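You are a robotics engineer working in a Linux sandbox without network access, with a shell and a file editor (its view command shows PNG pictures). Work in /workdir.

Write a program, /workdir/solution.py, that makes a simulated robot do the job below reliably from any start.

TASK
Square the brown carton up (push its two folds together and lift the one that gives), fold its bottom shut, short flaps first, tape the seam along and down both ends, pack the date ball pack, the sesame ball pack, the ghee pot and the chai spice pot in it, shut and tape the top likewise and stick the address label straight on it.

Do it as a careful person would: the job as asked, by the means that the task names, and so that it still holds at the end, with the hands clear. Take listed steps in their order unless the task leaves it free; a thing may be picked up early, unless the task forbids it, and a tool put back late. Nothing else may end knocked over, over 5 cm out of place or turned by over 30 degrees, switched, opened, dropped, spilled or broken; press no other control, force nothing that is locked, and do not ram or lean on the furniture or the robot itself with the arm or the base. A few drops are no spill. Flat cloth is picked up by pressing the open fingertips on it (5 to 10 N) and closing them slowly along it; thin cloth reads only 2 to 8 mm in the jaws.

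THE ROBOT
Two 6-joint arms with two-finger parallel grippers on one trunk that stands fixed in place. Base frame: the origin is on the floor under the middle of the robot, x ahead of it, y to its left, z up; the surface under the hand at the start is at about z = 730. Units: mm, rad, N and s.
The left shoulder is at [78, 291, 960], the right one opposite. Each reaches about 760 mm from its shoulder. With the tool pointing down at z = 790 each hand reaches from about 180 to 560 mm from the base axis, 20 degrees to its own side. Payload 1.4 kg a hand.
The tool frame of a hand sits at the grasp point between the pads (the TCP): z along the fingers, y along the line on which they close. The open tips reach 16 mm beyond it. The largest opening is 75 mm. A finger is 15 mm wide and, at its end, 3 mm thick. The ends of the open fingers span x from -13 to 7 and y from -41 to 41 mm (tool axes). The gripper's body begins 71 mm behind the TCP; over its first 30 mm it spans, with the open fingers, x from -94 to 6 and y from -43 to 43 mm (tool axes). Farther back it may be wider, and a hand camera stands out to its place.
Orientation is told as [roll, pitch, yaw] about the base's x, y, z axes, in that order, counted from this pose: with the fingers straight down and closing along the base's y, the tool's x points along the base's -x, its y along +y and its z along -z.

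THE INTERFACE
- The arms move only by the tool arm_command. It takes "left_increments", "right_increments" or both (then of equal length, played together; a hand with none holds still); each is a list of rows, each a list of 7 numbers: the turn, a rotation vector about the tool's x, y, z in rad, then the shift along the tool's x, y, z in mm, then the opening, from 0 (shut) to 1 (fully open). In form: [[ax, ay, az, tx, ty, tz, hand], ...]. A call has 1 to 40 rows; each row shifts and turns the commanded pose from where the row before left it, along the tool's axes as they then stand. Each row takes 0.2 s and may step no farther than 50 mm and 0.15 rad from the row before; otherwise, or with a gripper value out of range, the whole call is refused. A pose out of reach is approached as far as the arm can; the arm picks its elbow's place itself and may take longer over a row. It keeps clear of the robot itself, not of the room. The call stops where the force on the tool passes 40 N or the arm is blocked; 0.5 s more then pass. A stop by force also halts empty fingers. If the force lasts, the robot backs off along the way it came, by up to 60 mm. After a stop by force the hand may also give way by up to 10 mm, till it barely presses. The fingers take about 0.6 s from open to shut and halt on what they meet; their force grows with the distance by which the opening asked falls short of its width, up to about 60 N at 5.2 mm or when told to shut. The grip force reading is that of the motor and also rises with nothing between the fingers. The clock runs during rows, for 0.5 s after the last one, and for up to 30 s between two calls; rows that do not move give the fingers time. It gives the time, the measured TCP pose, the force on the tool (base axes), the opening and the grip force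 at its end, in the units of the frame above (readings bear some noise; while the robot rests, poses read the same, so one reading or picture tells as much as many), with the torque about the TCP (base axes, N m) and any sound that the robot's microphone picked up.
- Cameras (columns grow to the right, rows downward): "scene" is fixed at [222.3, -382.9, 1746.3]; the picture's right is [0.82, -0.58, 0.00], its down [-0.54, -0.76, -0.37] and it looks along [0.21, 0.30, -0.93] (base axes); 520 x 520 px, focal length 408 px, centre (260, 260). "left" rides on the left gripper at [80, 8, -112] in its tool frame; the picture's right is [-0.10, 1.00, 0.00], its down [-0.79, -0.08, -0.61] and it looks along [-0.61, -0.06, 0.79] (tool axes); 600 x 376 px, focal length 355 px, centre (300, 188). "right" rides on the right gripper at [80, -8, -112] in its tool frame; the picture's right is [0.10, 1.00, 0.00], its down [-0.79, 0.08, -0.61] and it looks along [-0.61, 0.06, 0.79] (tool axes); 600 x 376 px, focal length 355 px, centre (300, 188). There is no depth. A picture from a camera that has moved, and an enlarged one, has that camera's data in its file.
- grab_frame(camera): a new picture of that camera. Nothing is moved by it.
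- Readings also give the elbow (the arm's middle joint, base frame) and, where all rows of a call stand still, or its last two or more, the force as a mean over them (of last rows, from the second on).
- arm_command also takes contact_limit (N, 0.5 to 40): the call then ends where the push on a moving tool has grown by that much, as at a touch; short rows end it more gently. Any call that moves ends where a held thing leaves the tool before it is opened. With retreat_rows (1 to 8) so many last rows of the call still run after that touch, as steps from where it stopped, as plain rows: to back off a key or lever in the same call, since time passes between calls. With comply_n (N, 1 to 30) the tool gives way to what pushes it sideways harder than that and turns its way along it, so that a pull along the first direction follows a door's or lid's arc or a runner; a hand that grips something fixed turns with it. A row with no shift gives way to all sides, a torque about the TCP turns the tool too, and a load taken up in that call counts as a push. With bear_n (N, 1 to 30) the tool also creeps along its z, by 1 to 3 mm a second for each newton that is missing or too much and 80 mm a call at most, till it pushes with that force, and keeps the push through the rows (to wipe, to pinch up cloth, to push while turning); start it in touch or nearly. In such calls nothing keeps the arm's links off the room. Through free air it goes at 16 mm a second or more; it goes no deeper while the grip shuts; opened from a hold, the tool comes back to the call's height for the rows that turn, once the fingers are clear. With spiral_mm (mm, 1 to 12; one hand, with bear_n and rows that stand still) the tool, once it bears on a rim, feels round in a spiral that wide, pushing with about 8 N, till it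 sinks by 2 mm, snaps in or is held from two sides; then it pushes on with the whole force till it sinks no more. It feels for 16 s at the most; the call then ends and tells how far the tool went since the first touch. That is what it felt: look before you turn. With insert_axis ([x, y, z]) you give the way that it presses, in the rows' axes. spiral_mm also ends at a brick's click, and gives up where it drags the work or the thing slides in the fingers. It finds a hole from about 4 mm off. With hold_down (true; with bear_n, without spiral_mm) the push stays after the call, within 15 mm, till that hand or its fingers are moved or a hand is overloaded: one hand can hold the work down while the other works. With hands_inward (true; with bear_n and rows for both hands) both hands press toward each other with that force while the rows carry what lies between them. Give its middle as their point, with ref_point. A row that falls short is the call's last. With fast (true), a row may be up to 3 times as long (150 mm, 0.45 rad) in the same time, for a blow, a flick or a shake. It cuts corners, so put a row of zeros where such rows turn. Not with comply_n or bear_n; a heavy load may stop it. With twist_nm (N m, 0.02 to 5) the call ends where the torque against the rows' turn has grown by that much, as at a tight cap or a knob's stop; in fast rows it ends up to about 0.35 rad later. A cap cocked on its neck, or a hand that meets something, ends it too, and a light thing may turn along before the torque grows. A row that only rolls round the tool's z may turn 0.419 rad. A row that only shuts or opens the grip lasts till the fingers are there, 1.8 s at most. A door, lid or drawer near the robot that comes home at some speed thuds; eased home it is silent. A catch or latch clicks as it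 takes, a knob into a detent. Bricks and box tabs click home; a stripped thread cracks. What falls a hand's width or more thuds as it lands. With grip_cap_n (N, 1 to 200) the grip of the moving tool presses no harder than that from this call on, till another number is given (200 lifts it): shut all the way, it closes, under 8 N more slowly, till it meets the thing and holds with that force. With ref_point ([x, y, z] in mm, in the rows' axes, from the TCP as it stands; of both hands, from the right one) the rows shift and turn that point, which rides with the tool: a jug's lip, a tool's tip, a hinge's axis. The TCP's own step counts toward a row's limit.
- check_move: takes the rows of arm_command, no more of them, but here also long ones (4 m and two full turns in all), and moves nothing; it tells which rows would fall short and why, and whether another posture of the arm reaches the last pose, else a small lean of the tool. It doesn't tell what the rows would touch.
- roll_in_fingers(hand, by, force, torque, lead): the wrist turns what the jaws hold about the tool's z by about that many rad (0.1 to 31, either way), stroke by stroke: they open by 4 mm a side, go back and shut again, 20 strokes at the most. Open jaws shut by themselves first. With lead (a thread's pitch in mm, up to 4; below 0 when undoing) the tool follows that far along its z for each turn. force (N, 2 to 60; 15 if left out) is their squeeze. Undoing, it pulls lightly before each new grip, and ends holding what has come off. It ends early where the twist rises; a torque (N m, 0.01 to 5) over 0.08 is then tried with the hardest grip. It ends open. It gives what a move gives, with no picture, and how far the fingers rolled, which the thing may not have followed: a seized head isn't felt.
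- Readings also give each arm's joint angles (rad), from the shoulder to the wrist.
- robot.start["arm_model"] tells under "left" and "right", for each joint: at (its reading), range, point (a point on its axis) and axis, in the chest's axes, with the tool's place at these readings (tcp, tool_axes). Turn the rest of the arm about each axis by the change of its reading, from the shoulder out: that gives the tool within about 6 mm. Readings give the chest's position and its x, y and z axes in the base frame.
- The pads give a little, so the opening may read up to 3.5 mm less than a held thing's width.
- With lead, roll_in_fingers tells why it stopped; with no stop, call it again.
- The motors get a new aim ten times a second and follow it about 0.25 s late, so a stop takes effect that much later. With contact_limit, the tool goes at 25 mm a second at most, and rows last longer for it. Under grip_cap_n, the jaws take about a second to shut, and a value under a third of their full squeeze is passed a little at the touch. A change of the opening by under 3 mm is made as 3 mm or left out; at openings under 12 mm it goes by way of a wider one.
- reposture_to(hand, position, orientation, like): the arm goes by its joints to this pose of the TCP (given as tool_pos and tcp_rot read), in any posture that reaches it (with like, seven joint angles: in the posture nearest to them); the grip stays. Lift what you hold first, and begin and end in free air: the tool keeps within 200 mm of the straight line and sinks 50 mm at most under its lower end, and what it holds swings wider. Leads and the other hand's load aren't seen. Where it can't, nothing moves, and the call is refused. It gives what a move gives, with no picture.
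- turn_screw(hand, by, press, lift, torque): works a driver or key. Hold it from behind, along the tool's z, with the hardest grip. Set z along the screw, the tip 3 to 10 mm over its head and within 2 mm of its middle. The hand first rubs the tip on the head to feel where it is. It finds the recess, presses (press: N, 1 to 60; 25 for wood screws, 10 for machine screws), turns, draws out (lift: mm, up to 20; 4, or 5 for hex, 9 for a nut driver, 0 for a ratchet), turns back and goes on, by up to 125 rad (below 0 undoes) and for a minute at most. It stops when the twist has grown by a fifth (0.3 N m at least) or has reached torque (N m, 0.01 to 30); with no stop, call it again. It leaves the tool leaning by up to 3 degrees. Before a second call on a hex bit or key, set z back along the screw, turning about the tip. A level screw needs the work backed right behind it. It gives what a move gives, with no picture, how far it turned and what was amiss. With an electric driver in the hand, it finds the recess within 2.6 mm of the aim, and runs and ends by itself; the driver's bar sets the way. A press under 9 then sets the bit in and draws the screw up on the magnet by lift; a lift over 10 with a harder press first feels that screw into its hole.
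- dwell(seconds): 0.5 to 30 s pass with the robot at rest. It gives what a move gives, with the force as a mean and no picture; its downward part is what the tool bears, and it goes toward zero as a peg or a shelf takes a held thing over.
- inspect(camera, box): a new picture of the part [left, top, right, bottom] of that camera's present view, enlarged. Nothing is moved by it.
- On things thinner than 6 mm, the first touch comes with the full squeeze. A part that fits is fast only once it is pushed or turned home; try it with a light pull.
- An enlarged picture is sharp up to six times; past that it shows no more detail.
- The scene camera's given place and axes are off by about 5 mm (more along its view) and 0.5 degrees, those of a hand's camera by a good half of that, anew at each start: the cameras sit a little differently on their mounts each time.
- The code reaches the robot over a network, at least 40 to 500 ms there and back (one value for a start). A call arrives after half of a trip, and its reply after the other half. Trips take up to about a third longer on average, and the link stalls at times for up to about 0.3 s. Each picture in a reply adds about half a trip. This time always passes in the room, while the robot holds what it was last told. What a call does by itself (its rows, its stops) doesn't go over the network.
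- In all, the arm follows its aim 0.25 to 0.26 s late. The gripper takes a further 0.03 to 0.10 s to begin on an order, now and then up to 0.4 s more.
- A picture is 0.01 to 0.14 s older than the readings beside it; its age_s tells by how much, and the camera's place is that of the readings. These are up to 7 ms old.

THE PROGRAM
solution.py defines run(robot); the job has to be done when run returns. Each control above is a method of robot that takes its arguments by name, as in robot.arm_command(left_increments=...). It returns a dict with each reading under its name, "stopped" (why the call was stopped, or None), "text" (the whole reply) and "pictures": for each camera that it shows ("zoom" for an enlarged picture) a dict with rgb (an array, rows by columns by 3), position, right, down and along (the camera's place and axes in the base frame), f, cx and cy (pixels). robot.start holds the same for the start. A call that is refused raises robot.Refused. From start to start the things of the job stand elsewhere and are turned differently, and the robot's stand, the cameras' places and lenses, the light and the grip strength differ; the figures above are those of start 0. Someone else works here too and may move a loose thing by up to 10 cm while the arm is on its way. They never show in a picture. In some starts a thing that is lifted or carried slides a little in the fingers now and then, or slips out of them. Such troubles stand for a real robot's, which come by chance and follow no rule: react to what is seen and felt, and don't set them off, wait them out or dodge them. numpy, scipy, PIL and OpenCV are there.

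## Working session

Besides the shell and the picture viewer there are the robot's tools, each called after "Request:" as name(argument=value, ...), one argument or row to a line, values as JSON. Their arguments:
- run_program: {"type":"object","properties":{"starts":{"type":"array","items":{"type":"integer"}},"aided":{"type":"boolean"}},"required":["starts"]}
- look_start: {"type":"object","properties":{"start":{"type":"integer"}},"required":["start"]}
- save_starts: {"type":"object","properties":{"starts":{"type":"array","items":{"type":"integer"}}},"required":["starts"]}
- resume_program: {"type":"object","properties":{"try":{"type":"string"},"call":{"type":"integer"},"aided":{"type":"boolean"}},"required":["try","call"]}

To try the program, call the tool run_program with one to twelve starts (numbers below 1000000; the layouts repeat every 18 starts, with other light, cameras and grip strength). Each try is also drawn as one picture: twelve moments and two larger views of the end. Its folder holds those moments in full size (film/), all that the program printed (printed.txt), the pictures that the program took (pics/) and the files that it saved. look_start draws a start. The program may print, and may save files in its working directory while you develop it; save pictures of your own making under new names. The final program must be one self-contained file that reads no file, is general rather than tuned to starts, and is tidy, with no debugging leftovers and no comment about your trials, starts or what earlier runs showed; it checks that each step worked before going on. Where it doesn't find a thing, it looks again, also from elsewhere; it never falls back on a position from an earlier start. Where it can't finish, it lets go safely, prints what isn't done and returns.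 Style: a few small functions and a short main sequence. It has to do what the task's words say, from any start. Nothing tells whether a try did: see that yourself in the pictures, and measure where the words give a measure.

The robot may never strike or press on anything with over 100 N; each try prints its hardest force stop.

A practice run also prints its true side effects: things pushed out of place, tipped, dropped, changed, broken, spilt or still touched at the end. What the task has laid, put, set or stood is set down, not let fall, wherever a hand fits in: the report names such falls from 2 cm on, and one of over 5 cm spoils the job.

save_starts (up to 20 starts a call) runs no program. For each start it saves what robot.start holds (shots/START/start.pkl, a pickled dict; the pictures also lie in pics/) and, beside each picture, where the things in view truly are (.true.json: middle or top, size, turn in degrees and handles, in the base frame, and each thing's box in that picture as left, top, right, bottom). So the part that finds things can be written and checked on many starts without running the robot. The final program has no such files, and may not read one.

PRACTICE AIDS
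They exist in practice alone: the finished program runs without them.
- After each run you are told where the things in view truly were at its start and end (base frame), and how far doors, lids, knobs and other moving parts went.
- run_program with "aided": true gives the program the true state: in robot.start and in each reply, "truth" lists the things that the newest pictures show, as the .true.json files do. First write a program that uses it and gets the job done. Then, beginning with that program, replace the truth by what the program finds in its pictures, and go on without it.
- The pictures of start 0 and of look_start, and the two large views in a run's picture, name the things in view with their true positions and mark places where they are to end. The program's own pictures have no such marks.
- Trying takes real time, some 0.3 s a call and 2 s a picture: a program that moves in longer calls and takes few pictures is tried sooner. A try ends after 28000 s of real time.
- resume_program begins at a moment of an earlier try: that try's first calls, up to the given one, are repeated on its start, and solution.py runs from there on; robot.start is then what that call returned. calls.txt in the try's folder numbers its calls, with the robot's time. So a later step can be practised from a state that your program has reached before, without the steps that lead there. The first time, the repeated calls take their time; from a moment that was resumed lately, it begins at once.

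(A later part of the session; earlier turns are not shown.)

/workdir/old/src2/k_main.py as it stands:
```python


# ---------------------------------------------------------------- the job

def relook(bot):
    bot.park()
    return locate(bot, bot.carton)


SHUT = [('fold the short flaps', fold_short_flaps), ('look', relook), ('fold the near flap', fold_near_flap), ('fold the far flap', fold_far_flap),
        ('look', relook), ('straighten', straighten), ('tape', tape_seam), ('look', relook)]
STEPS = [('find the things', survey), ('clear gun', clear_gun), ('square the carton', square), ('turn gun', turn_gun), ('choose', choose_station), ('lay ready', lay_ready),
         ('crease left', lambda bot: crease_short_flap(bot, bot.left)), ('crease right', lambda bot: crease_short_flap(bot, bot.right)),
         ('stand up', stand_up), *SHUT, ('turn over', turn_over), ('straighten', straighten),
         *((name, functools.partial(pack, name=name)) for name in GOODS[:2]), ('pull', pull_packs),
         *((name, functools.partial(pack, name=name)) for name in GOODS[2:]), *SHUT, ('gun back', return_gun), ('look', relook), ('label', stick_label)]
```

```bash
cd /workdir; cat src/f_square.py src/g_fold.py src/k_main.py
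```

```text
# ---------------------------------------------------------------- squaring and turning the carton

LYING = Rx(-90)              # the bottom flaps point at the robot
PINCH = 5


def finger(side, opening):
    return TIP + [0, side * (opening / 2 + 1.5), 0]


def orient_pair(plans, steady=3):
    """Orient two hands that work at the same time, each out of the other's way."""
    first, second = plans
    for way, mate in zip(plans[first], plans[second]):
        home = unit(unit((shoulder(second.side) - mate['p']) * [1, 1, 0]) + EZ)
        way['others'] = [(*(mate['p'] + d * home), d / 4 - 15) for d in (30, 70, 120, 180)]
    for arm, other in ((first, second), (second, first), (first, second)):
        orient(arm, plans[arm], steady=steady)
        for way, mate in zip(plans[other], plans[arm]):
            way['others'] = arm.room(mate['p'], mate['R'], mate['force'], mate.get('grip'))
    return plans


def squaring_ways(bot):
    """The left hand stands on the table and backs one fold. The right one presses the other toward it and leads it up and over.

    Each bears with a corner of a fingertip at the very height of its crease; higher or lower, the push holds the carton shut."""
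    carton, (left, right) = bot.carton, bot.arms
    along, boxes, first = -carton.axes[:, 1], bot.boxes('carton', 'table'), carton.angle
    fold = np.append(carton.centre[:2], TABLE + 4) - 192 * along
    left.use([3, -6, 16])
    right.use([3, -20, 16])
    stops = [(19, 90, first, 0, 0), (19, 8, first, 0, 0), (12, 0, first, 0, 0), (4, 0, first, 0, 0), (0, 0, first, 1, 0), (0, 0, first, 6, 0)]
    stops += [(0, 0, *stop) for stop in ((8, 11, .3), (8, 25, .3), (10, 11, .5), (20, 11, 1.5), (32, 11, 2), (45, 9, 2), (58, 8, 2.5),
                                         (75, 10, 2), (86, 12, 2), *((a, 10, 1.5) for a in (95, 105, 115, 125, 130))) if stop[0] > first]
    stops += [(0, 0, *stop) for stop in ((120, 6, .8), (110, 5, .5), (100, 4, 0), (90, 3, 0))]
    plans, leans = {left: [], right: []}, np.arange(0, 31, 5)
    for off, height, angle, press, lift in stops:
        at, spoke = fold + height * EZ, arc(angle, along, EZ)
        force = lift * arc(angle, EZ, -along) - press * spoke
        for arm, p, push, tilt in ((left, at, -.8 * (force @ along) * along - 16 * (height == 0) * EZ, -20),
                                   (right, at + (220 + off) * along + 150 * spoke + .4 * EZ, force, np.interp(angle, (35, 75), (20, 0)))):
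            plans[arm].append(dict(p=p, force=push, bear=along * (press > 0), grip=(40 if arm is right else 6) / 75, boxes=boxes, angle=angle,
                                   cost=abs(leans - 5) / 30, turns=carton.axes @ Rx(tilt) @ Ry(-leans) @ DOWN))
    del plans[left][-9:]
    for arm, ways in plans.items():
        orient(arm, ways, steady=30)
    return plans


def feel_table(bot, plans):
    """Touch the table beside each fold, and correct the heights of the plans by it."""
    bot.follow({arm: ways[1:2] for arm, ways in plans.items()}, 2)
    for depth in range(4, 30, 4):
        bot.move({arm: [dict(p=ways[1]['p'] - depth * EZ, force=-4 * EZ, grip=ways[1]['grip'] * (1, 1.4)[arm is bot.right])]
                  for arm, ways in plans.items() if depth == 4 or arm.felt()[2] > -4}, 3)
    for arm, ways in plans.items():
        tcp, R = arm.tool()
        lowest = min((tcp + R @ (x, y * (arm.opening / 2 + 3), 16))[2] for x in (-9, 3) for y in (1, -1))
        for way in ways:
            way['p'] = way['p'] + np.clip(lowest - TABLE, -12, 12) * EZ
    bot.move({arm: ways[1 + (arm is bot.left):][:1] for arm, ways in plans.items()}, 5)


def lead_fold(bot, plans, step=5):
    """Go on while the fold stays in the right hand's fingers."""
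    if not bot.move(plans, step) or norm(bot.right.pose()[0] - bot.right.goal[0]) > 45:
        raise Failed('the fold slips from the fingers')
    return norm(bot.right.pose()[0] - bot.left.pose()[0])


def push_open(bot, higher):
    left, right = bot.arms
    plans = approach(bot, bot.carton, lambda: squaring_ways(bot))
    flat, along = bot.carton.angle == FLAT, -bot.carton.axes[:, 1]
    feel_table(bot, plans if flat else {left: plans[left]})
    for way in plans[right][:8]:
        way['p'] = way['p'] + higher * EZ
    bot.follow({right: plans[right][1 + flat:5]}, .7, 4)

    def go(first, last, step=5):
        return lead_fold(bot, {arm: ways[first:last] for arm, ways in plans.items()}, step)
    done = 5
    if flat:
        span, done = go(5, 7), 11
        go(7, 9, 25)
        if go(9, done) > span - 5:
            bot.move({arm: [ways[k] for k in (9, 6, 4, 2)] for arm, ways in plans.items()}, 5)
            raise Failed('the fold does not give')
    for k in range(done, len(plans[left])):
        go(k, k + 1)
    bot.go(left, 6, p=left.goal[0] - 15 * along + 12 * EZ, force=0)
    bot.go(left, p=left.goal[0] - 45 * along + 110 * EZ)
    bot.park(left)
    for way in plans[right][-9:]:
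        lead_fold(bot, {right: [way]})
    bot.go(right, 3, p=right.goal[0] + 25 * EZ + 15 * along, force=0)


def square(bot):
    """Creases spring back, so the carton is led far beyond square."""
    if bot.tries:
        read_tube(bot)
    if bot.carton.angle < 75:
        push_open(bot, (0, 1.5, -1.5, 0, 3)[bot.tries])
        withdraw(bot)
        read_tube(bot)
    tube = bot.carton
    if tube.angle < 75:
        raise Failed('it does not stay square')
    middle = tube.centre + tube.axes @ (75 * EY + 76 * arc(tube.angle, -EY, EZ))
    bot.things['carton'] = Carton([*middle[:2], tube.pose[3] + 90], LYING, 87.5, dict.fromkeys(FLAPS, 0))


def read_tube(bot):
    shapes = [Tube(angle) for angle in (FLAT, *range(14, 95, 8))]
    for shape in shapes:
        shape.pose = bot.carton.pose
    locate(bot, *shapes, reach=70, turn=20)


def best_spot(bot, half, yaws, cost, nearest=405):
    """The spot (x, y, yaw) that leaves room around a carton of this half size and suits the left hand."""
    x, y, yaw = grid(range(310, 500, 10), range(-330, -95, 10), yaws)
    centres = np.column_stack([x, y, TABLE + 0 * x])
    rim = samples([(rectangle(0 * EZ, half[0] * EX, half[1] * EY), None)], 40)[0] @ Rz(yaw).transpose(0, 2, 1) + centres[:, None]
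    tight = sum(np.maximum(-gaps(np.dstack([rim + h * EZ, r + 0 * rim[..., 0]]), bot.boxes('carton', 'table')).min(1), 0)
                for h, r in ((6, 15), (70, 35)))
    cramped = 1.5 * np.maximum(nearest - x, 0) + 1000 * (x < nearest - 45)
    best = np.argmin(norm(centres - shoulder(1), axis=1) + cramped + 8 * tight + cost(centres, yaw))
    return np.array([x[best], y[best], yaw[best]])


def pinch_ways(bot, stops, room, twist):
    """A fingertip's corner on each end wall, so that the carton can swing between them. Stops: (middle, yaw, force)."""
    stops = [(*stops[0][:2], 0, 28), (*stops[0][:2], 0, 6), *((*stop, 0) for stop in stops), (*stops[-1][:2], 0, 26)]
    plans, flush, head_on = {}, np.maximum(.2 - abs(TURNS[:, 0, :2]).min(1), 0), np.maximum(abs(TURNS[:, 0, 2]) - .6, 0)
    for arm in bot.arms:
        arm.use(TIP)
        plans[arm] = []
        for middle, yaw, force, off in stops:
            out = arm.side * Rz(yaw)[:, 0]
            plans[arm].append(dict(p=middle + (114 + off) * out - arm.side * twist * EZ, force=-force * out, bear=out * (force > 0),
                                   grip=0, out=out, axes=Rz(yaw), turns=Rz(yaw) @ TURNS, cost=10 * flush + 3 * head_on,
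                                   boxes=bot.boxes('carton') + [box(middle, (220, *room), Rz(yaw))]))
    for way in itertools.chain(*orient_pair(plans, steady=40).values()):
        way['p'] = way['p'] + way['R'] @ (np.sign(way['out'] @ way['R']) * [6, 3, 0])
    return plans


def lead(bot, stops, room, twist=0):
    """Pinch the carton, the right finger higher by twice the twist, and lead it through the stops that its pose gives."""
    plans = approach(bot, bot.carton, lambda: pinch_ways(bot, stops(bot.carton), room, twist))
    bot.follow({arm: ways[1:2] for arm, ways in plans.items()}, 1.5)
    gain, spans = 1, []
    for pair in list(zip(*plans.values()))[2:-1]:
        held = bot.move({arm: [dict(way, force=gain * way['force'])] for arm, way in zip(plans, pair)}, 6)
        spans.append(norm(bot.left.pose()[0] - bot.right.pose()[0]))
        if not held or spans[-1] < spans[0] - 10:
            break
        torque, lever = np.vstack([arm.effort(-way['out']) for arm, way in zip(plans, pair)]).T
        gain = np.clip(gain + .6 * (1 - torque @ lever / (lever @ lever) / norm(pair[0]['force'])), .6, 1.5)
    for off in (1, 26):
        bot.move({arm: [dict(p=way['p'] + off * way['out'], force=0)] for arm, way in zip(plans, pair)}, 6)


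def between(a, b, count, force=PINCH):
    return [(pose[:3], pose[3], force) for pose in np.linspace(a, b, count)]


def drag(bot, spot, room=(160, 260), force=PINCH, twist=0):
    """Slide the carton over the table."""
    goal = bot.carton.like(spot=spot)
    lead(bot, lambda carton: between(carton.pose, goal.pose, 3 + int(abs(spot[2] - carton.pose[3]) / 12), force), room, twist)
    bot.things['carton'] = goal
    bot.park()


def lay_ready(bot):
    """Bring the lying carton to where both hands can work on it. A twisted pinch keeps it from falling flat again."""
    spot = best_spot(bot, (114, 126), range(85, 126, 8), lambda centres, yaw: abs(yaw - 110))
    drag(bot, spot, (255, 160), twist=10 + 5 * bot.tries)
    if locate(bot, *(bot.carton.like(angle=angle) for angle in range(88, 40, -10)), reach=50, turn=15).angle < 75:
        raise Failed('it has gone out of square')


def stand_stops(bot, carton):
    """Lift the lying carton toward the end that is to be up, and set it down as it hangs."""
    (x, y, yaw), shut = bot.station, carton.angles[-1, LONG, 1] > 0
    offset, hang = (36, 88) if shut else (28, 154)
    start = np.append(carton.at(0, 0, offset), carton.pose[3])
    over = np.array([x, y, TABLE + np.hypot(hang, 77) + 12, yaw])
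    high = np.r_[carton.at(0, 0, offset - 15)[:2], over[2] + 5, start[3]]
    return between(start, high, 5) + between(high, over, 4)[1:] + [(np.array([x, y, TABLE + hang + h]), yaw, 4) for h in (12, -1)]


def turn_stops(bot, carton):
    """Lift the carton below and beside its middle: its shut end swings down, and lands on an edge."""
    x, y, yaw = bot.station
    start, side = np.append(carton.at(0, 16, 36), carton.pose[3]), Rz(yaw)[:, 1]
    edge = np.array([x, y, TABLE]) - 78 * side
    landing = [edge + 130 * arc(a, EZ, side) + h * EZ for a, h in ((8, 22), (12, -1), (24, -2), (36, -2), (46, -2))]
    high = start + [0, 0, 78, 0]
    return between(start, high, 5) + between(high, np.r_[landing[0][:2], high[2], yaw], 3)[1:] + [(p, yaw, PINCH) for p in landing]


def stand(bot):
    """Stand the carton at its station, with the end up that is to be shut."""
    before = bot.carton.stance
    lead(bot, functools.partial(turn_stops if before[2, 2] < -.5 else stand_stops, bot), (290, 290))
    shapes = [bot.carton.like(spot=bot.station, stance=stance) for stance in (np.eye(3), before, LYING, LYING.T)]
    bot.things['carton'] = shapes[0]
    bot.park()
    if locate(bot, *shapes, reach=90) is not shapes[0]:
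        raise Failed('it does not stand that way up')


def turn_over(bot):
    """From here on the top is the end that is being shut."""
    carton = bot.carton
    if carton.angles[1, LONG, 1]:
        bot.things['carton'] = carton.like(stance=Rx(180), angle=180 - carton.angle, angles={flap: 90 * (flap[0] < 0) for flap in FLAPS})
    stand(bot)


def bring(bot, spot, loose=1):
    """See to it that the standing carton is at a spot."""
    for slack in (loose, loose, 1.7 * loose):
        bot.park()
        miss = spot - locate(bot, bot.carton).pose[[0, 1, 3]]
        if norm(miss[:2]) < 18 * slack and abs(miss[2]) < 4 * slack:
            return
        drag(bot, spot + np.clip(miss, -3, 3), force=PINCH + len(bot.carton.contents))
    raise Failed('the carton does not go to its place')


# ---------------------------------------------------------------- folding

def flap_way(bot, kind, side, angle, radius, force=0, shift=0, off=5, grip=0, both=False):
    """A fingertip on a flap's outer face."""
    carton = bot.carton
    crease, along, normal = carton.flap(kind, side, angle)
    folded = {(1, kind, s): angle for s in ((1, -1) if both else (side,))}
    return dict(p=carton.centre + crease + radius * along + shift * carton.axes[:, 1 - kind] + off * normal,
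                force=-force * normal, grip=grip, boxes=bot.boxes('carton') + carton.boxes(folded))


def straddle(carton, side, tilts, lean=0):
    """Tool axes whose fingers close across the carton, the +y finger toward one long wall."""
    return carton.axes @ Rz(90 - 90 * side) @ Rx(-lean) @ Ry(-np.array(tilts)) @ DOWN


def back_off(bot, *arms, by=50):
    """Back along the fingers, or upward where that is out of reach."""
    def away(arm, p, R):
        return next((to for to in (p - by * R[:, 2], p + by * EZ, p + by / 2 * EZ) if arm.margin(to, R) > 0), p)
    bot.relax(*arms)
    bot.move({arm: [dict(p=away(arm, *arm.goal))] for arm in arms}, 15)


def withdraw(bot):
    """Take the hands off whatever they touch, put back what they hold, and park."""
    for arm in bot.arms:
        arm.goal = arm.pose()
    back_off(bot, *bot.arms, by=40)
    for arm in sorted(bot.arms, key=lambda arm: arm.mass):
        if arm.load:
            set_down(bot, arm, *arm.taken)
        bot.park(arm)


def crease_short_flap(bot, side):
    """Bend a short flap in while the other hand pins the lying carton. Between the long flaps it keeps the carton square."""
    carton, (pusher, holder) = bot.carton, bot.arms[::side]

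    def plan():
        for arm in bot.arms:
            arm.use(TIP)
        tilt, yaw = grid(range(0, 43, 6), range(-180, 180, 15))
        top, turns = carton.at(45 * holder.side, -79, 0), Rz(yaw) @ Ry(-tilt) @ DOWN
        pin = [dict(p=top + h * EZ, force=-f * EZ, bear=EZ * (f > 0), grip=.7, boxes=bot.boxes(), turns=turns,
                    cost=tilt / 25) for h, f in ((45, 0), (5, 0), (0, 8), (0, 18))]
        orient(holder, pin, steady=50)
        others = holder.room(pin[-1]['p'], pin[-1]['R'], pin[-1]['force'], .7)
        push = [dict(flap_way(bot, SHORT, pusher.side, a, 55, min(2.3 * i, 4.5), 20, 4 if i else 25), others=others)
                for i, a in enumerate((0, 0, 12, 24, 36, 48, 60, 72))]
        orient(pusher, push)
        return {holder: pin, pusher: push}
    plans = approach(bot, carton, plan)
    bot.follow({holder: plans[holder][1:]})
    pin, along = plans[holder][-1], pusher.side * carton.axes[:, 0]
    bot.follow({pusher: plans[pusher][1:], holder: [dict(p=pin['p'] + 6 * along, force=pin['force'] - .4 * (way['force'] @ along) * along, bear=EZ)
                                                    for way in plans[pusher][1:]]})
    print('  crease felt', pusher.felt() @ unit(pusher.force))
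    if pusher.felt() @ unit(pusher.force) < 1.5:
        raise Failed('the finger has missed the flap')
    bot.relax(pusher)
    bot.move({pusher: [dict(way, force=0) for way in plans[pusher][-2::-1]]}, 15)
    back_off(bot, holder)
    carton.angle, carton.angles[1, SHORT, side] = 86, 36
    bot.park()


def fold_short_flaps(bot):
    """Fold both at once; a crease springs back, so they go far beyond level."""
    carton = bot.carton

    def plan():
        plans, start = {}, max(min(carton.angles[1, SHORT, side] for side in (1, -1)) - 8, 0)
        for arm, end in ((bot.left, 100), (bot.right, 160)):
            arm.use(TIP)
            angles = [start, start, *np.linspace(start + 6, 98, 8), *np.linspace(98, end, 5)[1:]]
            plans[arm] = [flap_way(bot, SHORT, arm.side, a, 55, min(2 * i, 4.5), off=5 if i else 24, both=True)
                          for i, a in enumerate(angles)]
        return orient_pair(plans)
    plans = approach(bot, carton, plan)
    bot.follow({arm: ways[1:] for arm, ways in plans.items()})
    bot.relax(*plans)
    bot.move({arm: [dict(way, force=0) for way in ways[:4:-1]] for arm, ways in plans.items()}, 12)
    back_off(bot, *plans)
    carton.angle = np.clip(carton.angle, 87.5, 92.5)
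    carton.angles.update({(1, SHORT, 1): 58, (1, SHORT, -1): 94})
    seen = read_flaps(bot, SHORT, 0, 36, 58, 94)
    if seen[1] < 30 or seen[-1] < 90:
        raise Failed('a short flap does not stay down')


LONG_ANGLES = 0, 0, 8, 18, 30, 45, 60, 75, 88


def fold_near_flap(bot):
    """The left hand holds its short flap down and backs the far wall, while the right one folds the near long flap."""
    carton, (left, right) = bot.carton, bot.arms

    def plan():
        left.use(finger(-1, 62))
        brace = [dict(flap_way(bot, SHORT, 1, a, 35, f, -15, off, 62 / 75), boxes=bot.boxes('carton'))
                 for a, f, off in ((60, 0, 30), (60, 0, 30), (65, 1, 4), (85, 3, 3), (102, 5, 3))]
        orient(left, brace, straddle(carton, -1, range(30, 65, 5)))
        for way, back in zip(brace, (75, 0)):
            way['p'] = way['p'] - back * way['R'][:, 2] - 8 * carton.axes[:, 1]
        return {left: brace}
    bot.park(right)
    brace, across = approach(bot, carton, plan)[left], carton.axes[:, 1]
    bot.follow({left: brace[1:]})
    carton.angles[1, SHORT, 1] = 100
    right.use(finger(-1, 66))
    near = [dict(flap_way(bot, LONG, 1, a, 57, min(3 * i, 7), 62, 4 if i else 22, 66 / 75), others=bot.other(right))
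            for i, a in enumerate(LONG_ANGLES)]
    orient(right, near, straddle(carton, 1, range(-30, 45, 5), 20))
    bot.start({right: near})
    bot.follow({right: near[1:],
                left: [dict(force=brace[-1]['force'] - (way['force'] @ across) * across, bear=EZ) for way in near[1:]]})
    carton.angles[1, LONG, 1] = 88


def fold_far_flap(bot):
    """The right hand holds the near flap down and backs the near wall, while the left one folds the far long flap."""
    carton, (left, right) = bot.carton, bot.arms
    across = carton.axes[:, 1]
    right.trim = np.zeros(6)
    for radius in (50, 43, 36):
        right.use(finger(-1, radius + 8))
        bot.go(right, 4, **flap_way(bot, LONG, 1, 90, radius, 11, 62, 2, (radius + 8) / 75))
    bot.relax(left)
    bot.go(left, p=left.goal[0] - 95 * left.goal[1][:, 2] - 6 * across)
    carton.angles[1, SHORT, 1] = 88
    left.use(TIP)
    far = [flap_way(bot, LONG, -1, a, 60, min(2.6 * i, 7.5), 62, 5 if i else 24) for i, a in enumerate(LONG_ANGLES)]
    brace = [dict(force=-11 * EZ - (way['force'] @ across) * across, bear=EZ) for way in far]
    for way, mate in zip(far, brace):
        way['others'] = right.room(*right.goal, mate['force'])
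    orient(left, far)
    bot.start({left: far})
    bot.follow({left: far[1:], right: brace[1:]})
    bot.relax(left, right)
    bot.move({arm: [dict(p=arm.goal[0] + 65 * EZ - 30 * arm.side * across)] for arm in bot.arms}, 10)
    carton.angles.update({(1, LONG, side): 48 for side in (1, -1)})


def fold_shut(bot):
    if not bot.carton.angles[1, LONG, 1]:
        bring(bot, bot.station, loose=2)
        fold_short_flaps(bot)
    else:
        bot.carton.angles[1, LONG, 1] = 48
    fold_near_flap(bot)
    fold_far_flap(bot)
    if not all(read_flaps(bot, LONG, 0, 48).values()):
        raise Failed('a long flap has not folded')
    bot.heard = []


# ---------------------------------------------------------------- the job

def attempt(bot, what, step):
    """Do a step, over again if its checks fail. False if it cannot be done."""
    for bot.tries in range(5):
        try:
            if bot.tries:
                withdraw(bot)
            step(bot)
            return True
        except Failed as trouble:
            print(f'Trouble while trying to {what}: {trouble}')
    with contextlib.suppress(Failed):
        withdraw(bot)
    return False


STEPS = (
    ('find the things', survey),
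    ('make room beside the carton', clear_gun),
    ('square the carton up', square),
    ('lay the tape gun ready', turn_gun),
    ('find room for the carton', choose_spots),
    ('lay the carton ready', lay_ready),
    ('crease the left short flap', lambda bot: crease_short_flap(bot, 1)),
    ('crease the right short flap', lambda bot: crease_short_flap(bot, -1)),
    ('stand the carton bottom up', stand),
    ('fold the bottom shut', fold_shut),
    ('tape the bottom', tape_seam),
    ('turn the carton over', turn_over),
    ('pack the date ball pack', lambda bot: pack(bot, 'date ball pack')),
    ('pack the sesame ball pack', lambda bot: pack(bot, 'sesame ball pack')),
    ('draw the packs clear of the flaps', pull_packs),
    ('pack the ghee pot', lambda bot: pack(bot, 'ghee pot')),
    ('pack the chai spice pot', lambda bot: pack(bot, 'chai spice pot')),
    ('fold the top shut', fold_shut),
    ('tape the top', tape_seam),
    ('put the tape gun back', lambda bot: move_gun(bot, bot.gun_home)),
    ('stick the label on', stick_label),
    ('get the label straight', check_label),
)


def run(robot):
    bot = Bot(robot)
    for done, (what, step) in enumerate(STEPS):
        if not attempt(bot, what, step):
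            print('Not done:', '; '.join(what for what, _ in STEPS[done:]))
            return
    print('The carton is packed, taped and labelled.')
```

```bash
cd /workdir; cat src/z_dev.py; cat f.sh r.sh mk.sh
```

```text
# ================================================================ development harness
import sys, types, pickle, time, traceback, glob, json
from PIL import Image
np.set_printoptions(precision=1, suppress=True, linewidth=200)
DRY, VERBOSE, MOST_TRIES = False, 1, 3
LOG = {'m': 9, 's': 999}
import builtins


def print(*a, loud=False):
    if DRY or loud: builtins.print(*a)
    if not DRY:
        with open('log.txt', 'a') as f: builtins.print(*a, file=f)


class Proxy:
    def __init__(s, robot):
        s.robot, s.start, s.n, s.Refused, s.truth, s.last = robot, robot.start, 0, robot.Refused, robot.start.get('truth'), robot.start
        s.known = {t['name']: t for t in s.truth or []}

    def __getattr__(s, name):
        def call(**k):
            r = getattr(s.robot, name)(**k); s.n += 1
            if r.get('pictures'):
                s.truth = r.get('truth'); s.known.update({t['name']: t for t in s.truth or []})
            if name == 'arm_command':
                s.last = r
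                for l in r['text'].split('\n'):
                    if l and not l.startswith(('clock', 'left_', 'right_', 'chest', 'left joints', 'right joints', 'stops so far')) and l.strip() != 'heard: rip':
                        print('  !!', s.n, l[:150])
            return r
        return call


def register():
    m = types.ModuleType('sol'); m.__dict__.update(globals()); sys.modules['sol'] = m
    mine = Bot.__module__
    for v in list(globals().values()):
        if isinstance(v, type) and v.__module__ == mine: v.__module__ = 'sol'


def keep(bot, k):
    d = {k: v for k, v in bot.__dict__.items() if k not in ('robot', 'views')}
    pickle.dump((d, bot.robot.n, int(str(k).split('_')[0])), open(f'ck{k}.pkl', 'wb'))


def restore(robot, f):
    bot = Bot.__new__(Bot); d, n, k = pickle.load(open('/workdir/runs/' + f, 'rb'))
    bot.__dict__.update(d); bot.robot = Proxy(robot); bot.robot.n = n
    return bot, k


def told(R):
    z = R[:, 2]; return f'tilt {np.degrees(np.arccos(-z[2])):.0f} az {heading(z):.0f} yaw {np.degrees(Rotation.from_matrix(R @ DOWN).as_euler("xyz")[2]):.0f}'


def show(bot, *arms, tag=''):
    for a in arms:
        p, R = a.pose(); print('   ', bot.robot.n, tag, a.hand[0], p, 'e', p - a.goal[0], np.degrees(rotvec(R @ a.goal[1].T)), 'F', a.felt(), 'o', a.opening)


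def report(arm, ways):
    for w in ways:
        print('   ', arm.hand[0], w['p'], told(w['R']), f"m {arm.margin(w['p'], w['R'], w.get('force', np.zeros(3))):.2f} s {arm.slack(**w):.0f}")


def marked(bot, v):
    im = np.ascontiguousarray(v.picture['rgb']).copy()
    for a in bot.arms:
        tcp, R = a.tool()
        for s in (1, -1):
            P = tcp + np.array([(x, s * (a.opening / 2 + y), z) for x, y, z in ((5, 7, -8), (3, 3, 16), (-9, 3, 16), (-32, 7, -8))]) @ R.T
            if ((P - v.position) @ v.axes[:, 2]).min() > 20: cv2.polylines(im, [np.int32(v.project(P) * 16)], False, (0, 255, 255), 1, cv2.LINE_AA, 4)
    return im


def peek(bot, name=None, P=None, size=520):
    if DRY: return
    P = np.array(P if P is not None else bot.carton.centre + 30 * EZ if 'carton' in bot.things else (450, -150, 800), float)
    v = View(bot.scene, *bot.scene_camera(bot.scene)); (x, y), k = v.project(P), size / 2 * v.scale(P)
    p = bot.robot.inspect(camera='scene', box=[int(max(0, x - k)), int(max(0, y - k)), int(min(520, x + k)), int(min(520, y + k))])['pictures']['zoom']
    if name: Image.fromarray(marked(bot, View(p, *bot.scene_camera(p)))).save(name + '.png')
    state(bot, name or '')


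def handpic(bot, arm, name):
    if not DRY: Image.fromarray(marked(bot, bot.hand_view(arm))).save(name + '.png')


def true_carton(bot):
    c = bot.carton; T = {t['name'][13:]: t for t in bot.robot.truth or [] if t['name'].startswith('brown carton')}
    A, B, F = [], [], []
    for w, (kind, side) in dict(front=(1, -1), back=(1, 1), left=(0, -1), right=(0, 1)).items():
        for e, end in dict(bottom=-1, top=1).items():
            t = T.get(f'{w} {e} flap')
            if t: A.append(np.eye(3)[kind] * side * WALLS[kind] + end * HINGES[kind] * EZ); B.append(t['pivot']); F.append((A[-1], t['now']))
        t = T.get(f'{w} wall' if w != 'front' else '')
        if t: A.append(np.eye(3)[kind] * side * WALLS[kind]); B.append(t['centre'])
    if len(A) < 4 or np.linalg.svd(np.array(A) - np.mean(A, 0))[1][1] < 20: return
    A, B = np.array(A), np.array(B); best = None
    for m in (1, -1):
        R, res = Rotation.align_vectors(B - B.mean(0), (A - A.mean(0)) * [m, 1, 1])
        res += .01 * norm(B.mean(0) - R.apply(A.mean(0) * [m, 1, 1]) - c.centre)
        if best is None or res < best[0] - 1e-6: best = res, R.as_matrix(), m
    res, R, m = best; centre = B.mean(0) - R @ (A.mean(0) * [m, 1, 1])
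    S = np.diag(np.sign(np.diag(R.T @ c.axes))); S[1, 1] = S[0, 0] * S[2, 2]; angles = {}
    for a, now in F:
        v = S @ (a * [m, 1, 1]); kind = int(v[1] != 0); angles[int(np.sign(v[2])), kind, int(np.sign(v[kind]))] = now
    return centre, R @ S, angles, T.get('left wall', T.get('right wall', {})).get('now')


def state(bot, tag=''):
    if DRY or not bot.robot.truth or 'carton' not in bot.things: return
    if not isinstance(bot.carton, Carton):
        print('  T', bot.robot.n, tag, [(t['name'][13:17], t.get('now', (t.get('centre'), t.get('yaw')))) for t in bot.robot.truth if t['name'] in ('brown carton', 'brown carton left wall')]); return
    x = true_carton(bot)
    if not x: return
    centre, R, A, wall = x; c = bot.carton
    f = lambda e: ' '.join(f'{A[e, k, s]:.0f}' if (e, k, s) in A else '?' for k in (0, 1) for s in (1, -1))
    o = f'  T {bot.robot.n} {tag} c{np.round(centre).astype(int)} d{np.round((centre - c.centre) @ Rz(c.pose[3])).astype(int)} r{np.round(np.degrees(rotvec(R @ c.axes.T))).astype(int)} w{wall} up[{f(1)}] dn[{f(-1)}]'
    for t in bot.robot.truth:
        if t['name'].endswith(('pack', 'pot', 'address label')) and 'centre' in t:
            p = (np.array(t['centre']) - centre) @ R
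            if abs(p[0]) < 130 and abs(p[1]) < 90 and abs(p[2]) < 100:
                o += f"\n       {t['name'][:5]} {np.round(p).astype(int)} y{round((t['yaw'] - heading(R[:, 0]) + 45) % 90 - 45)} t{t['tilt']}"
    print(o)


def wrap(name, owner=None):
    def deco(f):
        old = getattr(owner, name) if owner else globals()[name]
        new = functools.wraps(old)(lambda *a, **k: f(old, *a, **k))
        setattr(owner, name, new) if owner else globals().__setitem__(name, new)
    return deco


@wrap('glance')
def _(old, bot, shapes, arms, reach, turn):
    if DRY:
        bot.things[shapes[0].name] = DRYPICK(shapes); bot.views = []; return True
    before = shapes[0].pose; LOG['fits'] = []; r = old(bot, shapes, arms, reach, turn)
    k = int(np.argmax([f[1] for f in LOG['fits']])); pose, score, sure = LOG['fits'][k]; thing = shapes[k]
    o = f'  see {bot.robot.n} {thing.name[:6]} sure {sure:.1f} {np.round(pose).astype(int)} moved {np.round(pose - before).astype(int)}'
    if len(shapes) > 1: o += f" best {k} {getattr(thing, 'angle', '')} of {[round(float(f[1])) for f in LOG['fits']]}"
    t = [t for t in bot.robot.known.values() if t['name'] in (thing.name, 'address ' + thing.name, 'order ' + thing.name) and 'centre' in t]
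    if t and thing.name != 'leaflet': o += f" true-seen {np.round(t[0]['centre'] - pose[:3]).astype(int)} {(t[0]['yaw'] - pose[3] + 45) % 90 - 45:.0f}"
    if VERBOSE > 0 or not r: print(o + ('' if r else ' NOT FOUND'))
    if thing.name == 'carton' and VERBOSE > 0: state(bot)
    tiles = []
    pickle.dump(([(cv2.imencode('.jpg', v.picture['rgb'], [1, 97])[1], {k: v.picture[k] for k in ('f', 'cx', 'cy')}, v.position, v.axes, v.gain, cv2.imencode('.png', v.free)[1]) for v in bot.views], thing, pose, bot.robot.truth), open(f'see{bot.robot.n}.pkl', 'wb'))
    for v in bot.views:
        im = np.ascontiguousarray(v.picture['rgb']).copy(); im[v.free == 0] //= 2
        for corners, _ in thing.faces:
            P = corners @ Rz(pose[3]).T + pose[:3]
            if ((P - v.position) @ v.axes[:, 2]).min() > 20: cv2.polylines(im, [np.int32(v.project(P) * 16)], True, (0, 255, 0), 1, cv2.LINE_AA, 4)
        tiles.append(cv2.resize(im, (int(im.shape[1] * 400 / im.shape[0]), 400), interpolation=cv2.INTER_AREA))
    Image.fromarray(np.hstack(tiles)).save(f"fit{bot.robot.n}.jpg", quality=88)
    return r


def DRYPICK(shapes):
    return shapes[-2] if isinstance(shapes[0], Tube) and len(shapes) > 1 else shapes[0]


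@wrap('fit')
def _(old, views, thing, reach, turn):
    LOG.setdefault('fits', []).append(old(views, thing, reach, turn))
    return LOG['fits'][-1]


@wrap('adjust')
def _(old, bot, prints, matches):
    r = old(bot, prints, matches); print('  cal', [len(m) for m in matches.values()], f'rms {r:.2f}')
    for a in bot.arms: print('     ', np.degrees(a.errors[:6]), a.errors[6:9], np.degrees(a.errors[9:11]))
    return r


@wrap('move', Bot)
def _(old, bot, plans, *a, **k):
    for arm, ways in plans.items():
        for w in ways:
            if 'R' in w and 'p' in w:
                m = float(arm.margin(w['p'], w['R'], w.get('force', arm.force) * np.ones(3)))
                if m < LOG['m']: LOG['m'], LOG['mw'] = m, arm.hand[0] + str(np.round(w['p']).astype(int))
                if 'boxes' in w:
                    s = float(arm.slack(**dict(w, force=w.get('force', arm.force) * np.ones(3))))
                    if s < LOG['s']: LOG['s'], LOG['sw'] = s, arm.hand[0] + str(np.round(w['p']).astype(int))
    r = old(bot, plans, *a, **k)
    if VERBOSE > 1: show(bot, *plans)
    return r


@wrap('route')
def _(old, arm, p, R, boxes, others):
    ways = old(arm, p, R, boxes, others); at, turn = (np.array([w[k] for w in ways]) for k in 'pR'); balls = arm.balls(at, turn)
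    g = np.minimum(gaps(balls, boxes).min(-1), gaps(balls, (), others).min(-1) + 25)[:-1]
    if len(g) and g.min() < LOG.get('g', 999): LOG['g'], LOG['gw'] = g.min(), arm.hand[0] + str(np.round(at[g.argmin()]).astype(int))
    return ways


class Halt(Exception):
    pass


def steps(robot, first=0, last=99, ck=None, pics=True, before=None):
    register()
    bot, first = restore(robot, ck) if ck else (Bot(Proxy(robot)), first)
    LOG['n'] = lambda: bot
    if before: before(bot)
    for k, (name, step) in list(enumerate(STEPS))[first:last + 1]:
        keep(bot, k); LOG.update(m=9, s=999, g=999, mw='', sw='', gw=''); t, n = time.process_time(), bot.robot.n

        def logged(bot):
            if bot.tries: keep(bot, f'{k}_{bot.tries}')
            try:
                step(bot)
            except Failed as e:
                print(f'  FAILED #{k} @{bot.robot.n}', e, [f'{f.name}:{f.lineno}' for f in traceback.extract_tb(e.__traceback__) if f.name not in ('<lambda>', '_')][1:], loud=True)
                show(bot, *bot.arms); peek(bot, f'f{bot.robot.n}')
                if bot.tries >= MOST_TRIES - 1: raise Halt
                raise
        try:
            ok = attempt(bot, name, logged)
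        except Halt:
            ok = False
        except Exception:
            print(traceback.format_exc()[-700:], loud=True); ok = False
        flag = '<<<' if LOG['m'] < .03 or LOG['s'] < -6 or LOG['g'] < 3 else ''
        if VERBOSE >= 0 or flag or not ok:
            print(f"#{k} {name} @{n} t{bot.robot.last.get('clock', 0):.0f} cpu {time.process_time() - t:.0f} m {LOG['m']:.2f}{LOG['mw'] * int(LOG['m'] < .06)} s {LOG['s']:.0f}{LOG['sw'] * int(LOG['s'] < 0)} g {LOG['g']:.0f}{LOG['gw'] * int(LOG['g'] < 10)} {flag}",
                  *([f'rips {bot.heard.count("rip")} snaps {bot.heard.count("snap")}'] if name.startswith('tape') else []))
        if pics and ok and k != 4: peek(bot, f's{k}')
        if not ok: break
    else:
        keep(bot, k + 1); print('END', k + 1, '@', bot.robot.n, loud=True)
    return bot


@wrap('read_flaps')
def _(old, bot, kind, *angles):
    if DRY:
        bot.park(); return {s: bot.carton.angles[1, kind, s] for s in (1, -1)}
    r = old(bot, kind, *angles); print('  flaps', kind, r); return r


@wrap('find_label')
def _(old, bot):
    r = old(bot); print('  label turn', round(r, 1)); return r
#!/bin/bash
# f.sh last [extra]: fresh run
cd /workdir; { echo; echo; [ -n "$2" ] && cat $2; echo "def run(robot):"; echo "    steps(robot, 0, $1, before=globals().get('before'))"; } > exp.py; ./mk.sh
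#!/bin/bash
# r.sh run first last [verbose] [extra-file]: resume from a step
cd /workdir; d=$(basename $(ls -d runs/$1* | head -1))
{ echo; echo; [ -n "$5" ] && cat $5; echo "def run(robot):"; echo "    global VERBOSE"; echo "    VERBOSE = ${4:-1}"; echo "    steps(robot, 0, $3, '$d/ck$2.pkl', before=globals().get('before'))"; } > exp.py; ./mk.sh
python3 - <<E
import pickletools,pickle,sys,types
class U(pickle.Unpickler):
    def find_class(s,m,n): return type(n,(),{}) if m=='sol' else super().find_class(m,n)
print('$d', U(open('runs/$d/ck$2.pkl','rb')).load()[1])
E
#!/bin/bash
cd /workdir; cat src/[a-z]_*.py exp.py > solution.py
```

```bash
cd /workdir; for s in 0 16; do echo == $s; cat runs/095_start$s/log.txt | cut -c1-220 | grep -v '^      ' | head -90; done
```

```text
== 0
  see 3 leafle sure 3.5 [ 637 -347  730    5] moved [ 137 -217    0    5]
  see 4 label sure 3.0 [691 -20 805  18] moved [191 110   0  18] true-seen [3 5 0] -0
  see 5 date b sure 2.9 [554 221 761 -75] moved [ 54 351   0 -75] true-seen [4 6 0] -0
  see 6 sesame sure 2.3 [473 200 761 -75] moved [-27 330   0 -75] true-seen [3 5 0] -0
  cal [14, 19] rms 0.42
  see 69 leafle sure 3.4 [ 636 -341  730    5] moved [-1  6  0  0]
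  see 70 label sure 3.3 [692 -13 805  18] moved [ 1  6  0 -1] true-seen [ 2 -2  0] 0
  see 71 date b sure 2.4 [556 229 761 -75] moved [2 8 0 0] true-seen [ 2 -2  0] 0
  see 72 sesame sure 3.3 [474 208 761 -75] moved [1 8 0 0] true-seen [ 2 -3  0] 0
  see 73 carton sure 2.9 [ 405 -186  740   -1] moved [-15  44   0  -1]
  T 73  []
  see 74 tape g sure 2.4 [ 427 -597  759   -3] moved [  7 -47   0  -3]
  see 75 board sure 2.8 [460 204 736 -75] moved [-55 -14   0 -75] true-seen [ 1 -3  0] 0
  see 76 ghee p sure 4.3 [370 227 763   0] moved [-145    8    0    0] true-seen [ 3 -3  0] 15
  see 77 chai s sure 3.5 [394 140 761   0] moved [-122  -78    0    0] true-seen [ 2 -4  0] 15
#0 find the things @0 t199 cpu 30 m 0.16 s 999 g 19 
  T 78 s0 []
#1 make room beside the carton @78 t199 cpu 0 m 9.00 s 999 g 999 
  T 79 s1 []
  see 86 carton sure 2.2 [ 406 -186  740    0] moved [0 0 0 0]
  T 86  [('', ([407.0, -113.0, 732.0], -91.0)), ('left', 2.0)]
  see 126 carton sure 2.3 [ 407 -172  740   -1] moved [ 2 14  0  0] best 8 70 of [148, 146, 135, 136, 131, 146, 162, 173, 192, 173, 182, 182]
  T 126  [('', ([404.0, -137.0, 732.0], -90.0))]
  FAILED #2 @126 it does not stay square ['square:1195']
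    126  l [281.8 402.3 968.3] e [-0.3 -1.2 -1.7] [-0.2  0.   0. ] F [0.1 0.4 1.3] o 5.9
    126  r [ -33.8 -528.6  970.4] e [-2.  -1.4  0.4] [-0.   0.  -0.3] F [ 0.1  0.  -0.4] o 39.8
  T 127 f126 [('', ([404.0, -137.0, 732.0], -90.0))]
Trouble while trying to square the carton up: it does not stay square
  see 132 carton sure 2.3 [ 407 -172  740   -1] moved [0 0 0 0] best 8 70 of [146, 148, 142, 130, 153, 141, 169, 175, 190, 171, 186, 184]
  T 132  [('', ([404.0, -137.0, 732.0], -90.0))]
  see 139 carton sure 1.3 [ 406 -173  740   -1] moved [-2 -1  0  0]
  T 139  [('', ([404.0, -137.0, 732.0], -90.0)), ('left', 84.8)]
  FAILED #2 @170 the fold slips from the fingers ['square:1190', 'push_open:1181', 'lead_fold:1153']
    170  l [284.7 402.4 967.9] e [ 2.7 -1.2 -2.1] [ 0.  -0.5 -0. ] F [-0.3  0.3  1.6] o 5.9
    170  r [ 395.5 -179.2  851.4] e [-10.6 -41.6 -19. ] [-10.    3.1   0.4] F [-0.2  1.8 -8.9] o 39.6
  T 171 f170 [('', ([395.0, -174.0, 732.0], -93.0)), ('left', 135.0)]
Trouble while trying to square the carton up: the fold slips from the fingers
  see 176 carton sure 2.2 [ 390 -251  740   -4] moved [-16 -78   0  -3] best 11 94 of [148, 149, 132, 137, 137, 125, 145, 165, 169, 191, 214, 230]
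  T 176  [('', ([395.0, -174.0, 732.0], -94.0))]
#2 square the carton up @79 t396 cpu 30 m 0.06l[284 403 993] s 21 g 19 
  see 182 tape g sure 1.5 [ 428 -596  759   -4] moved [ 0  2  0 -1]
  see 201 tape g sure 1.9 [ 372 -492  759   20] moved [ 0 -3  0  0]
#3 lay the tape gun ready @177 t440 cpu 6 m 0.24 s 999 g 48 
  T 202 s3 c[ 395 -171  808] d[ 0  0 -1] r[-1  0  0] w92.3 up[? 0 0 0] dn[? 0 ? -0]
#4 find room for the carton @202 t440 cpu 1 m 9.00 s 999 g 999 
  see 209 carton sure 1.4 [ 393 -165  809   86] moved [-2  5  0  0]
  T 209  c[ 395 -171  809] d[-5 -2  0] r[0 0 0] w92.3 up[-0 0 ? ?] dn[1 0 ? -0]
  see 221 carton sure 2.4 [ 406 -113  809  106] moved [ -4 -13   0  -3] best 0 88 of [206, 186, 176, 165, 110]
#5 lay the carton ready @202 t486 cpu 11 m 0.14 s 5 g 30 
  see 230 carton sure 1.6 [ 408 -112  809  106] moved [2 0 0 0]
  T 230  c[ 409 -118  809] d[-6  1  0] r[-1  0  0] w92.3 up[-0 0 0 0] dn[? 0 ? -0]
  crease felt -2.0052736375547435
  FAILED #6 @260 the finger has missed the flap ['crease_short_flap:1381']
    260  l [323.6 -73.3 786.3] e [-1.7 -1.  -0.8] [-0.1  0.1 -0.3] F [-1.8  4.   2.8] o 0.0
    260  r [ 412.2 -150.5  846.7] e [ -6.3  -0.4 -41.2] [0.1 1.8 0. ] F [ 0.5 -0.2 -1.8] o 52.8
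  T 261 f260 c[ 418 -158  782] d[-46   2 -27] r[-9 -3  7] w135.0 up[1 0 ? -1] dn[1 -0 ? -0]
Trouble while trying to crease the left short flap: the finger has missed the flap
  see 275 carton sure 1.7 [ 435 -202  809  112] moved [ 27 -89   0   7]
  T 275  c[ 440 -210  808] d[-10  -1  -1] r[-1  0  0] w92.9 up[1 0 ? -1] dn[1 -0 ? -0]
  see 282 carton sure 1.8 [ 436 -203  809  112] moved [ 2 -2  0  0]
  T 282  c[ 440 -210  808] d[-8 -1 -1] r[-1  0  0] w92.9 up[1 0 0 -1] dn[? -0 ? -0]
  crease felt 7.975198658555572
#6 crease the left short flap @222 t681 cpu 18 m 0.14 s -5l[325 -72 787] g -5l[319 -33 807] <<<
  see 327 carton sure 1.6 [ 446 -204  809  109] moved [10 -2  0 -3]
  T 327  c[ 452 -215  809] d[-11  -1   0] r[-1  0  0] w92.2 up[33 0 1 -1] dn[? ? ? -0]
  !! 332 stopped in row 10 (left hand): the arm was blocked (hand on something outside); the commanded pose is now the measured one
  !! 333 stopped in row 19 (left hand): the arm was blocked (hand on something outside); the commanded pose is now the measured one
  !! 335 stopped in row 2 (left hand): the arm was blocked (hand on something outside); the commanded pose is now the measured one
  FAILED #7 @335 a hand is held up ['crease_short_flap:1375', 'follow:792']
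    335  l [ 432.7 -168.7  895.2] e [0. 0. 0.] [0. 0. 0.] F [ 0.1  0.  -0. ] o 52.1
    335  r [ 393.  -366.3  784.7] e [-1.3  1.4 -2.5] [0.4 0.2 0.4] F [-0.  -0.  -0.1] o 0.0
  T 336 f335 c[ 455 -224  808] d[-21  -1  -1] r[1 1 0] w85.6 up[33 0 ? -1] dn[1 ? ? -0]
Trouble while trying to crease the right short flap: a hand is held up
  see 347 carton sure 1.7 [ 451 -219  809  109] moved [  4 -14   0   0]
  T 347  c[ 454 -222  809] d[-4 -2  0] r[ 1  0 -1] w86.4 up[33 0 0 -1] dn[? ? ? -0]
  see 354 carton sure 1.6 [ 450 -219  809  109] moved [0 0 0 0]
  T 354  c[ 454 -222  809] d[-4 -2  0] r[1 0 0] w86.4 up[33 0 0 -1] dn[? ? ? -0]
  !! 358 stopped in row 11 (left hand): the arm was blocked (hand on something outside); the commanded pose is now the measured one
  !! 359 stopped in row 21 (left hand): the arm was blocked (hand on something outside); the commanded pose is now the measured one
  !! 360 stopped in row 21 (left hand): the arm was blocked (hand on something outside); the commanded pose is now the measured one
  !! 361 stopped in row 21 (left hand): the arm was blocked (hand on something outside); the commanded pose is now the measured one
  FAILED #7 @361 a hand is held up ['crease_short_flap:1375', 'follow:792']
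    361  l [ 444.6 -170.7  895.5] e [0. 0. 0.] [0. 0. 0.] F [ 0. -0. -0.] o 52.1
    361  r [ 398.1 -382.3  786.1] e [-0.2 -0.1 -1.1] [-0.   0.2  0.2] F [ 0.1  0.  -0. ] o 0.0
  T 362 f361 c[ 453 -221  808] d[-3 -2  0] r[1 0 0] w87.1 up[33 0 ? -1] dn[1 ? ? -0]
Trouble while trying to crease the right short flap: a hand is held up
  see 373 carton sure 1.7 [ 450 -216  809  109] moved [-1  4  0  0]
  T 373  c[ 453 -220  809] d[-5 -2  0] r[1 0 0] w87.9 up[33 0 0 -1] dn[? ? ? -0]
  !! 377 stopped in row 11 (left hand): the arm was blocked (hand on something outside); the commanded pose is now the measured one
  !! 378 stopped in row 21 (left hand): the arm was blocked (hand on something outside); the commanded pose is now the measured one
== 16
  !! 1 the left forearm leant on something, up to 8 N
  !! 2 the left forearm leant on something, up to 8 N
  see 3 leafle sure 3.5 [ 636 -439  730    2] moved [ 136 -309    0    2]
  see 4 label sure 3.0 [ 639 -104  805  -11] moved [139  26   0 -11] true-seen [-5  8  0] -0
  see 5 date b sure 2.1 [408 138 761  23] moved [-92 268   0  23] true-seen [-3 12  0] -1
  see 6 sesame sure 2.7 [441  63 761  24] moved [-59 193   0  24] true-seen [-4  8  0] -2
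  !! 11 the left forearm leant on something, up to 15 N
  !! 41 the left forearm leant on something, up to 12 N
  !! 41 stopped in row 3 (left hand): the arm was blocked (forearm on something outside); the commanded pose is now the measured one
  !! 42 the left forearm leant on something, up to 19 N
  !! 43 the left forearm leant on something, up to 18 N
  !! 45 the left forearm leant on something, up to 17 N
  !! 47 the left forearm leant on something, up to 18 N
  !! 49 the left forearm leant on something, up to 18 N
  !! 51 the left forearm leant on something, up to 18 N
  !! 53 the left forearm leant on something, up to 17 N
  !! 55 the left forearm leant on something, up to 17 N
  !! 57 the left forearm leant on something, up to 17 N
  !! 59 the left forearm leant on something, up to 17 N
  !! 60 the left forearm leant on something, up to 17 N
  !! 62 the left forearm leant on something, up to 17 N
  !! 64 the left forearm leant on something, up to 17 N
  !! 66 the left forearm leant on something, up to 18 N
  !! 68 the left forearm leant on something, up to 17 N
  !! 70 the left forearm leant on something, up to 18 N
  !! 72 the left forearm leant on something, up to 18 N
  !! 73 the left forearm leant on something, up to 18 N
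  cal [31, 23] rms 0.56
  see 74 leafle sure 3.5 [ 640 -428  730    3] moved [ 4 10  0  0]
  see 75 label sure 2.8 [640 -96 805 -11] moved [2 8 0 0] true-seen [-6 -1  0] 0
  see 76 date b sure 1.3 [407 148 761  23] moved [-1 10  0  0] true-seen [-2  2  0] -1
  see 77 sesame sure 2.9 [439  70 761  23] moved [-2  7  0  0] true-seen [-2  1  0] -1
  see 78 carton sure 3.0 [ 382 -355  740  -14] moved [ -38 -125    0  -14]
  T 78  [('', ([393.0, -279.0, 732.0], -104.0))]
  see 79 tape g sure 2.2 [ 438 -671  759   -1] moved [  18 -121    0   -1]
  see 80 board sure 3.5 [446  56 736  23] moved [ 22 -54   0  23] true-seen [-2  1  0] -1
  see 81 ghee p sure 3.9 [435 -36 763   0] moved [  12 -145    0    0] true-seen [-3  2  0] 22
  see 82 chai s sure 3.3 [519   1 761   0] moved [  96 -108    0    0] true-seen [-4  0  0] 22
#0 find the things @0 t204 cpu 31 m 0.06r[ 308 -262  996] s 999 g 19 
  T 83 s0 [('', ([393.0, -279.0, 732.0], -104.0))]
  !! 84 the left forearm leant on something, up to 18 N
  !! 85 the left forearm leant on something, up to 17 N
  !! 86 the left forearm leant on something, up to 17 N
  see 88 tape g sure 1.2 [ 440 -672  759    0] moved [2 0 0 1]
  !! 89 the left forearm leant on something, up to 17 N
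  !! 90 the left forearm leant on something, up to 17 N
  !! 91 the left forearm leant on something, up to 17 N
  !! 92 the left forearm leant on something, up to 17 N
  !! 93 the left forearm leant on something, up to 17 N
  !! 94 the left forearm leant on something, up to 17 N
  !! 95 the left forearm leant on something, up to 17 N
  !! 96 the left forearm leant on something, up to 17 N
  !! 97 the left forearm leant on something, up to 18 N
  !! 98 the left forearm leant on something, up to 18 N
  !! 99 the left forearm leant on something, up to 17 N
  !! 100 the left forearm leant on something, up to 18 N
  !! 101 the left forearm leant on something, up to 17 N
  !! 102 the left forearm leant on something, up to 17 N
  !! 103 the left forearm leant on something, up to 17 N
  !! 104 the left forearm leant on something, up to 19 N
  !! 105 the left forearm leant on something, up to 17 N
  !! 106 the left forearm leant on something, up to 17 N
  !! 107 the left forearm leant on something, up to 18 N
  see 109 tape g sure 1.1 [ 435 -696  759    1] moved [3 1 0 2]
#1 make room beside the carton @83 t254 cpu 5 m 0.25 s 999 g 52 
  T 110 s1 [('', ([393.0, -279.0, 732.0], -104.0))]
  !! 111 the left forearm leant on something, up to 17 N
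  see 117 carton sure 2.3 [ 386 -356  740  -13] moved [ 4 -1  0  1]
  T 117  [('', ([393.0, -279.0, 732.0], -104.0)), ('left', 2.0)]
  !! 146 the left forearm leant on something, up to 20 N
  !! 146 stopped in row 20 (left hand): the arm was blocked (forearm on something outside); the commanded pose is now the measured one
  !! 147 the left forearm leant on something, up to 25 N
  !! 148 the left forearm leant on something, up to 23 N
  !! 149 the left forearm leant on something, up to 20 N
  !! 150 the left forearm leant on something, up to 20 N
  !! 151 the left forearm leant on something, up to 20 N
  !! 152 the left forearm leant on something, up to 20 N
  !! 153 the left forearm leant on something, up to 20 N
  !! 154 the left forearm leant on something, up to 20 N
  !! 155 the left forearm leant on something, up to 20 N
  !! 156 the left forearm leant on something, up to 20 N
  !! 157 the left forearm leant on something, up to 20 N
  !! 158 the left forearm leant on something, up to 20 N
  !! 159 the left forearm leant on something, up to 15 N
  !! 160 the left forearm leant on something, up to 27 N
  !! 161 the left forearm leant on something, up to 24 N
  see 162 carton sure 2.5 [ 403 -288  740  -14] moved [18 68  0 -1] best 4 38 of [141, 139, 144, 218, 287, 213, 160, 146, 130, 112, 125, 123]
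  T 162  [('', ([415.0, -217.0, 732.0], -104.0))]
  FAILED #2 @162 it does not stay square ['square:1195']
    162  l [311.2 392.  983. ] e [ 29.1 -11.5  13. ] [ 2.9 -6.  -5.4] F [ -2.4   0.2 -10.1] o 6.0
```

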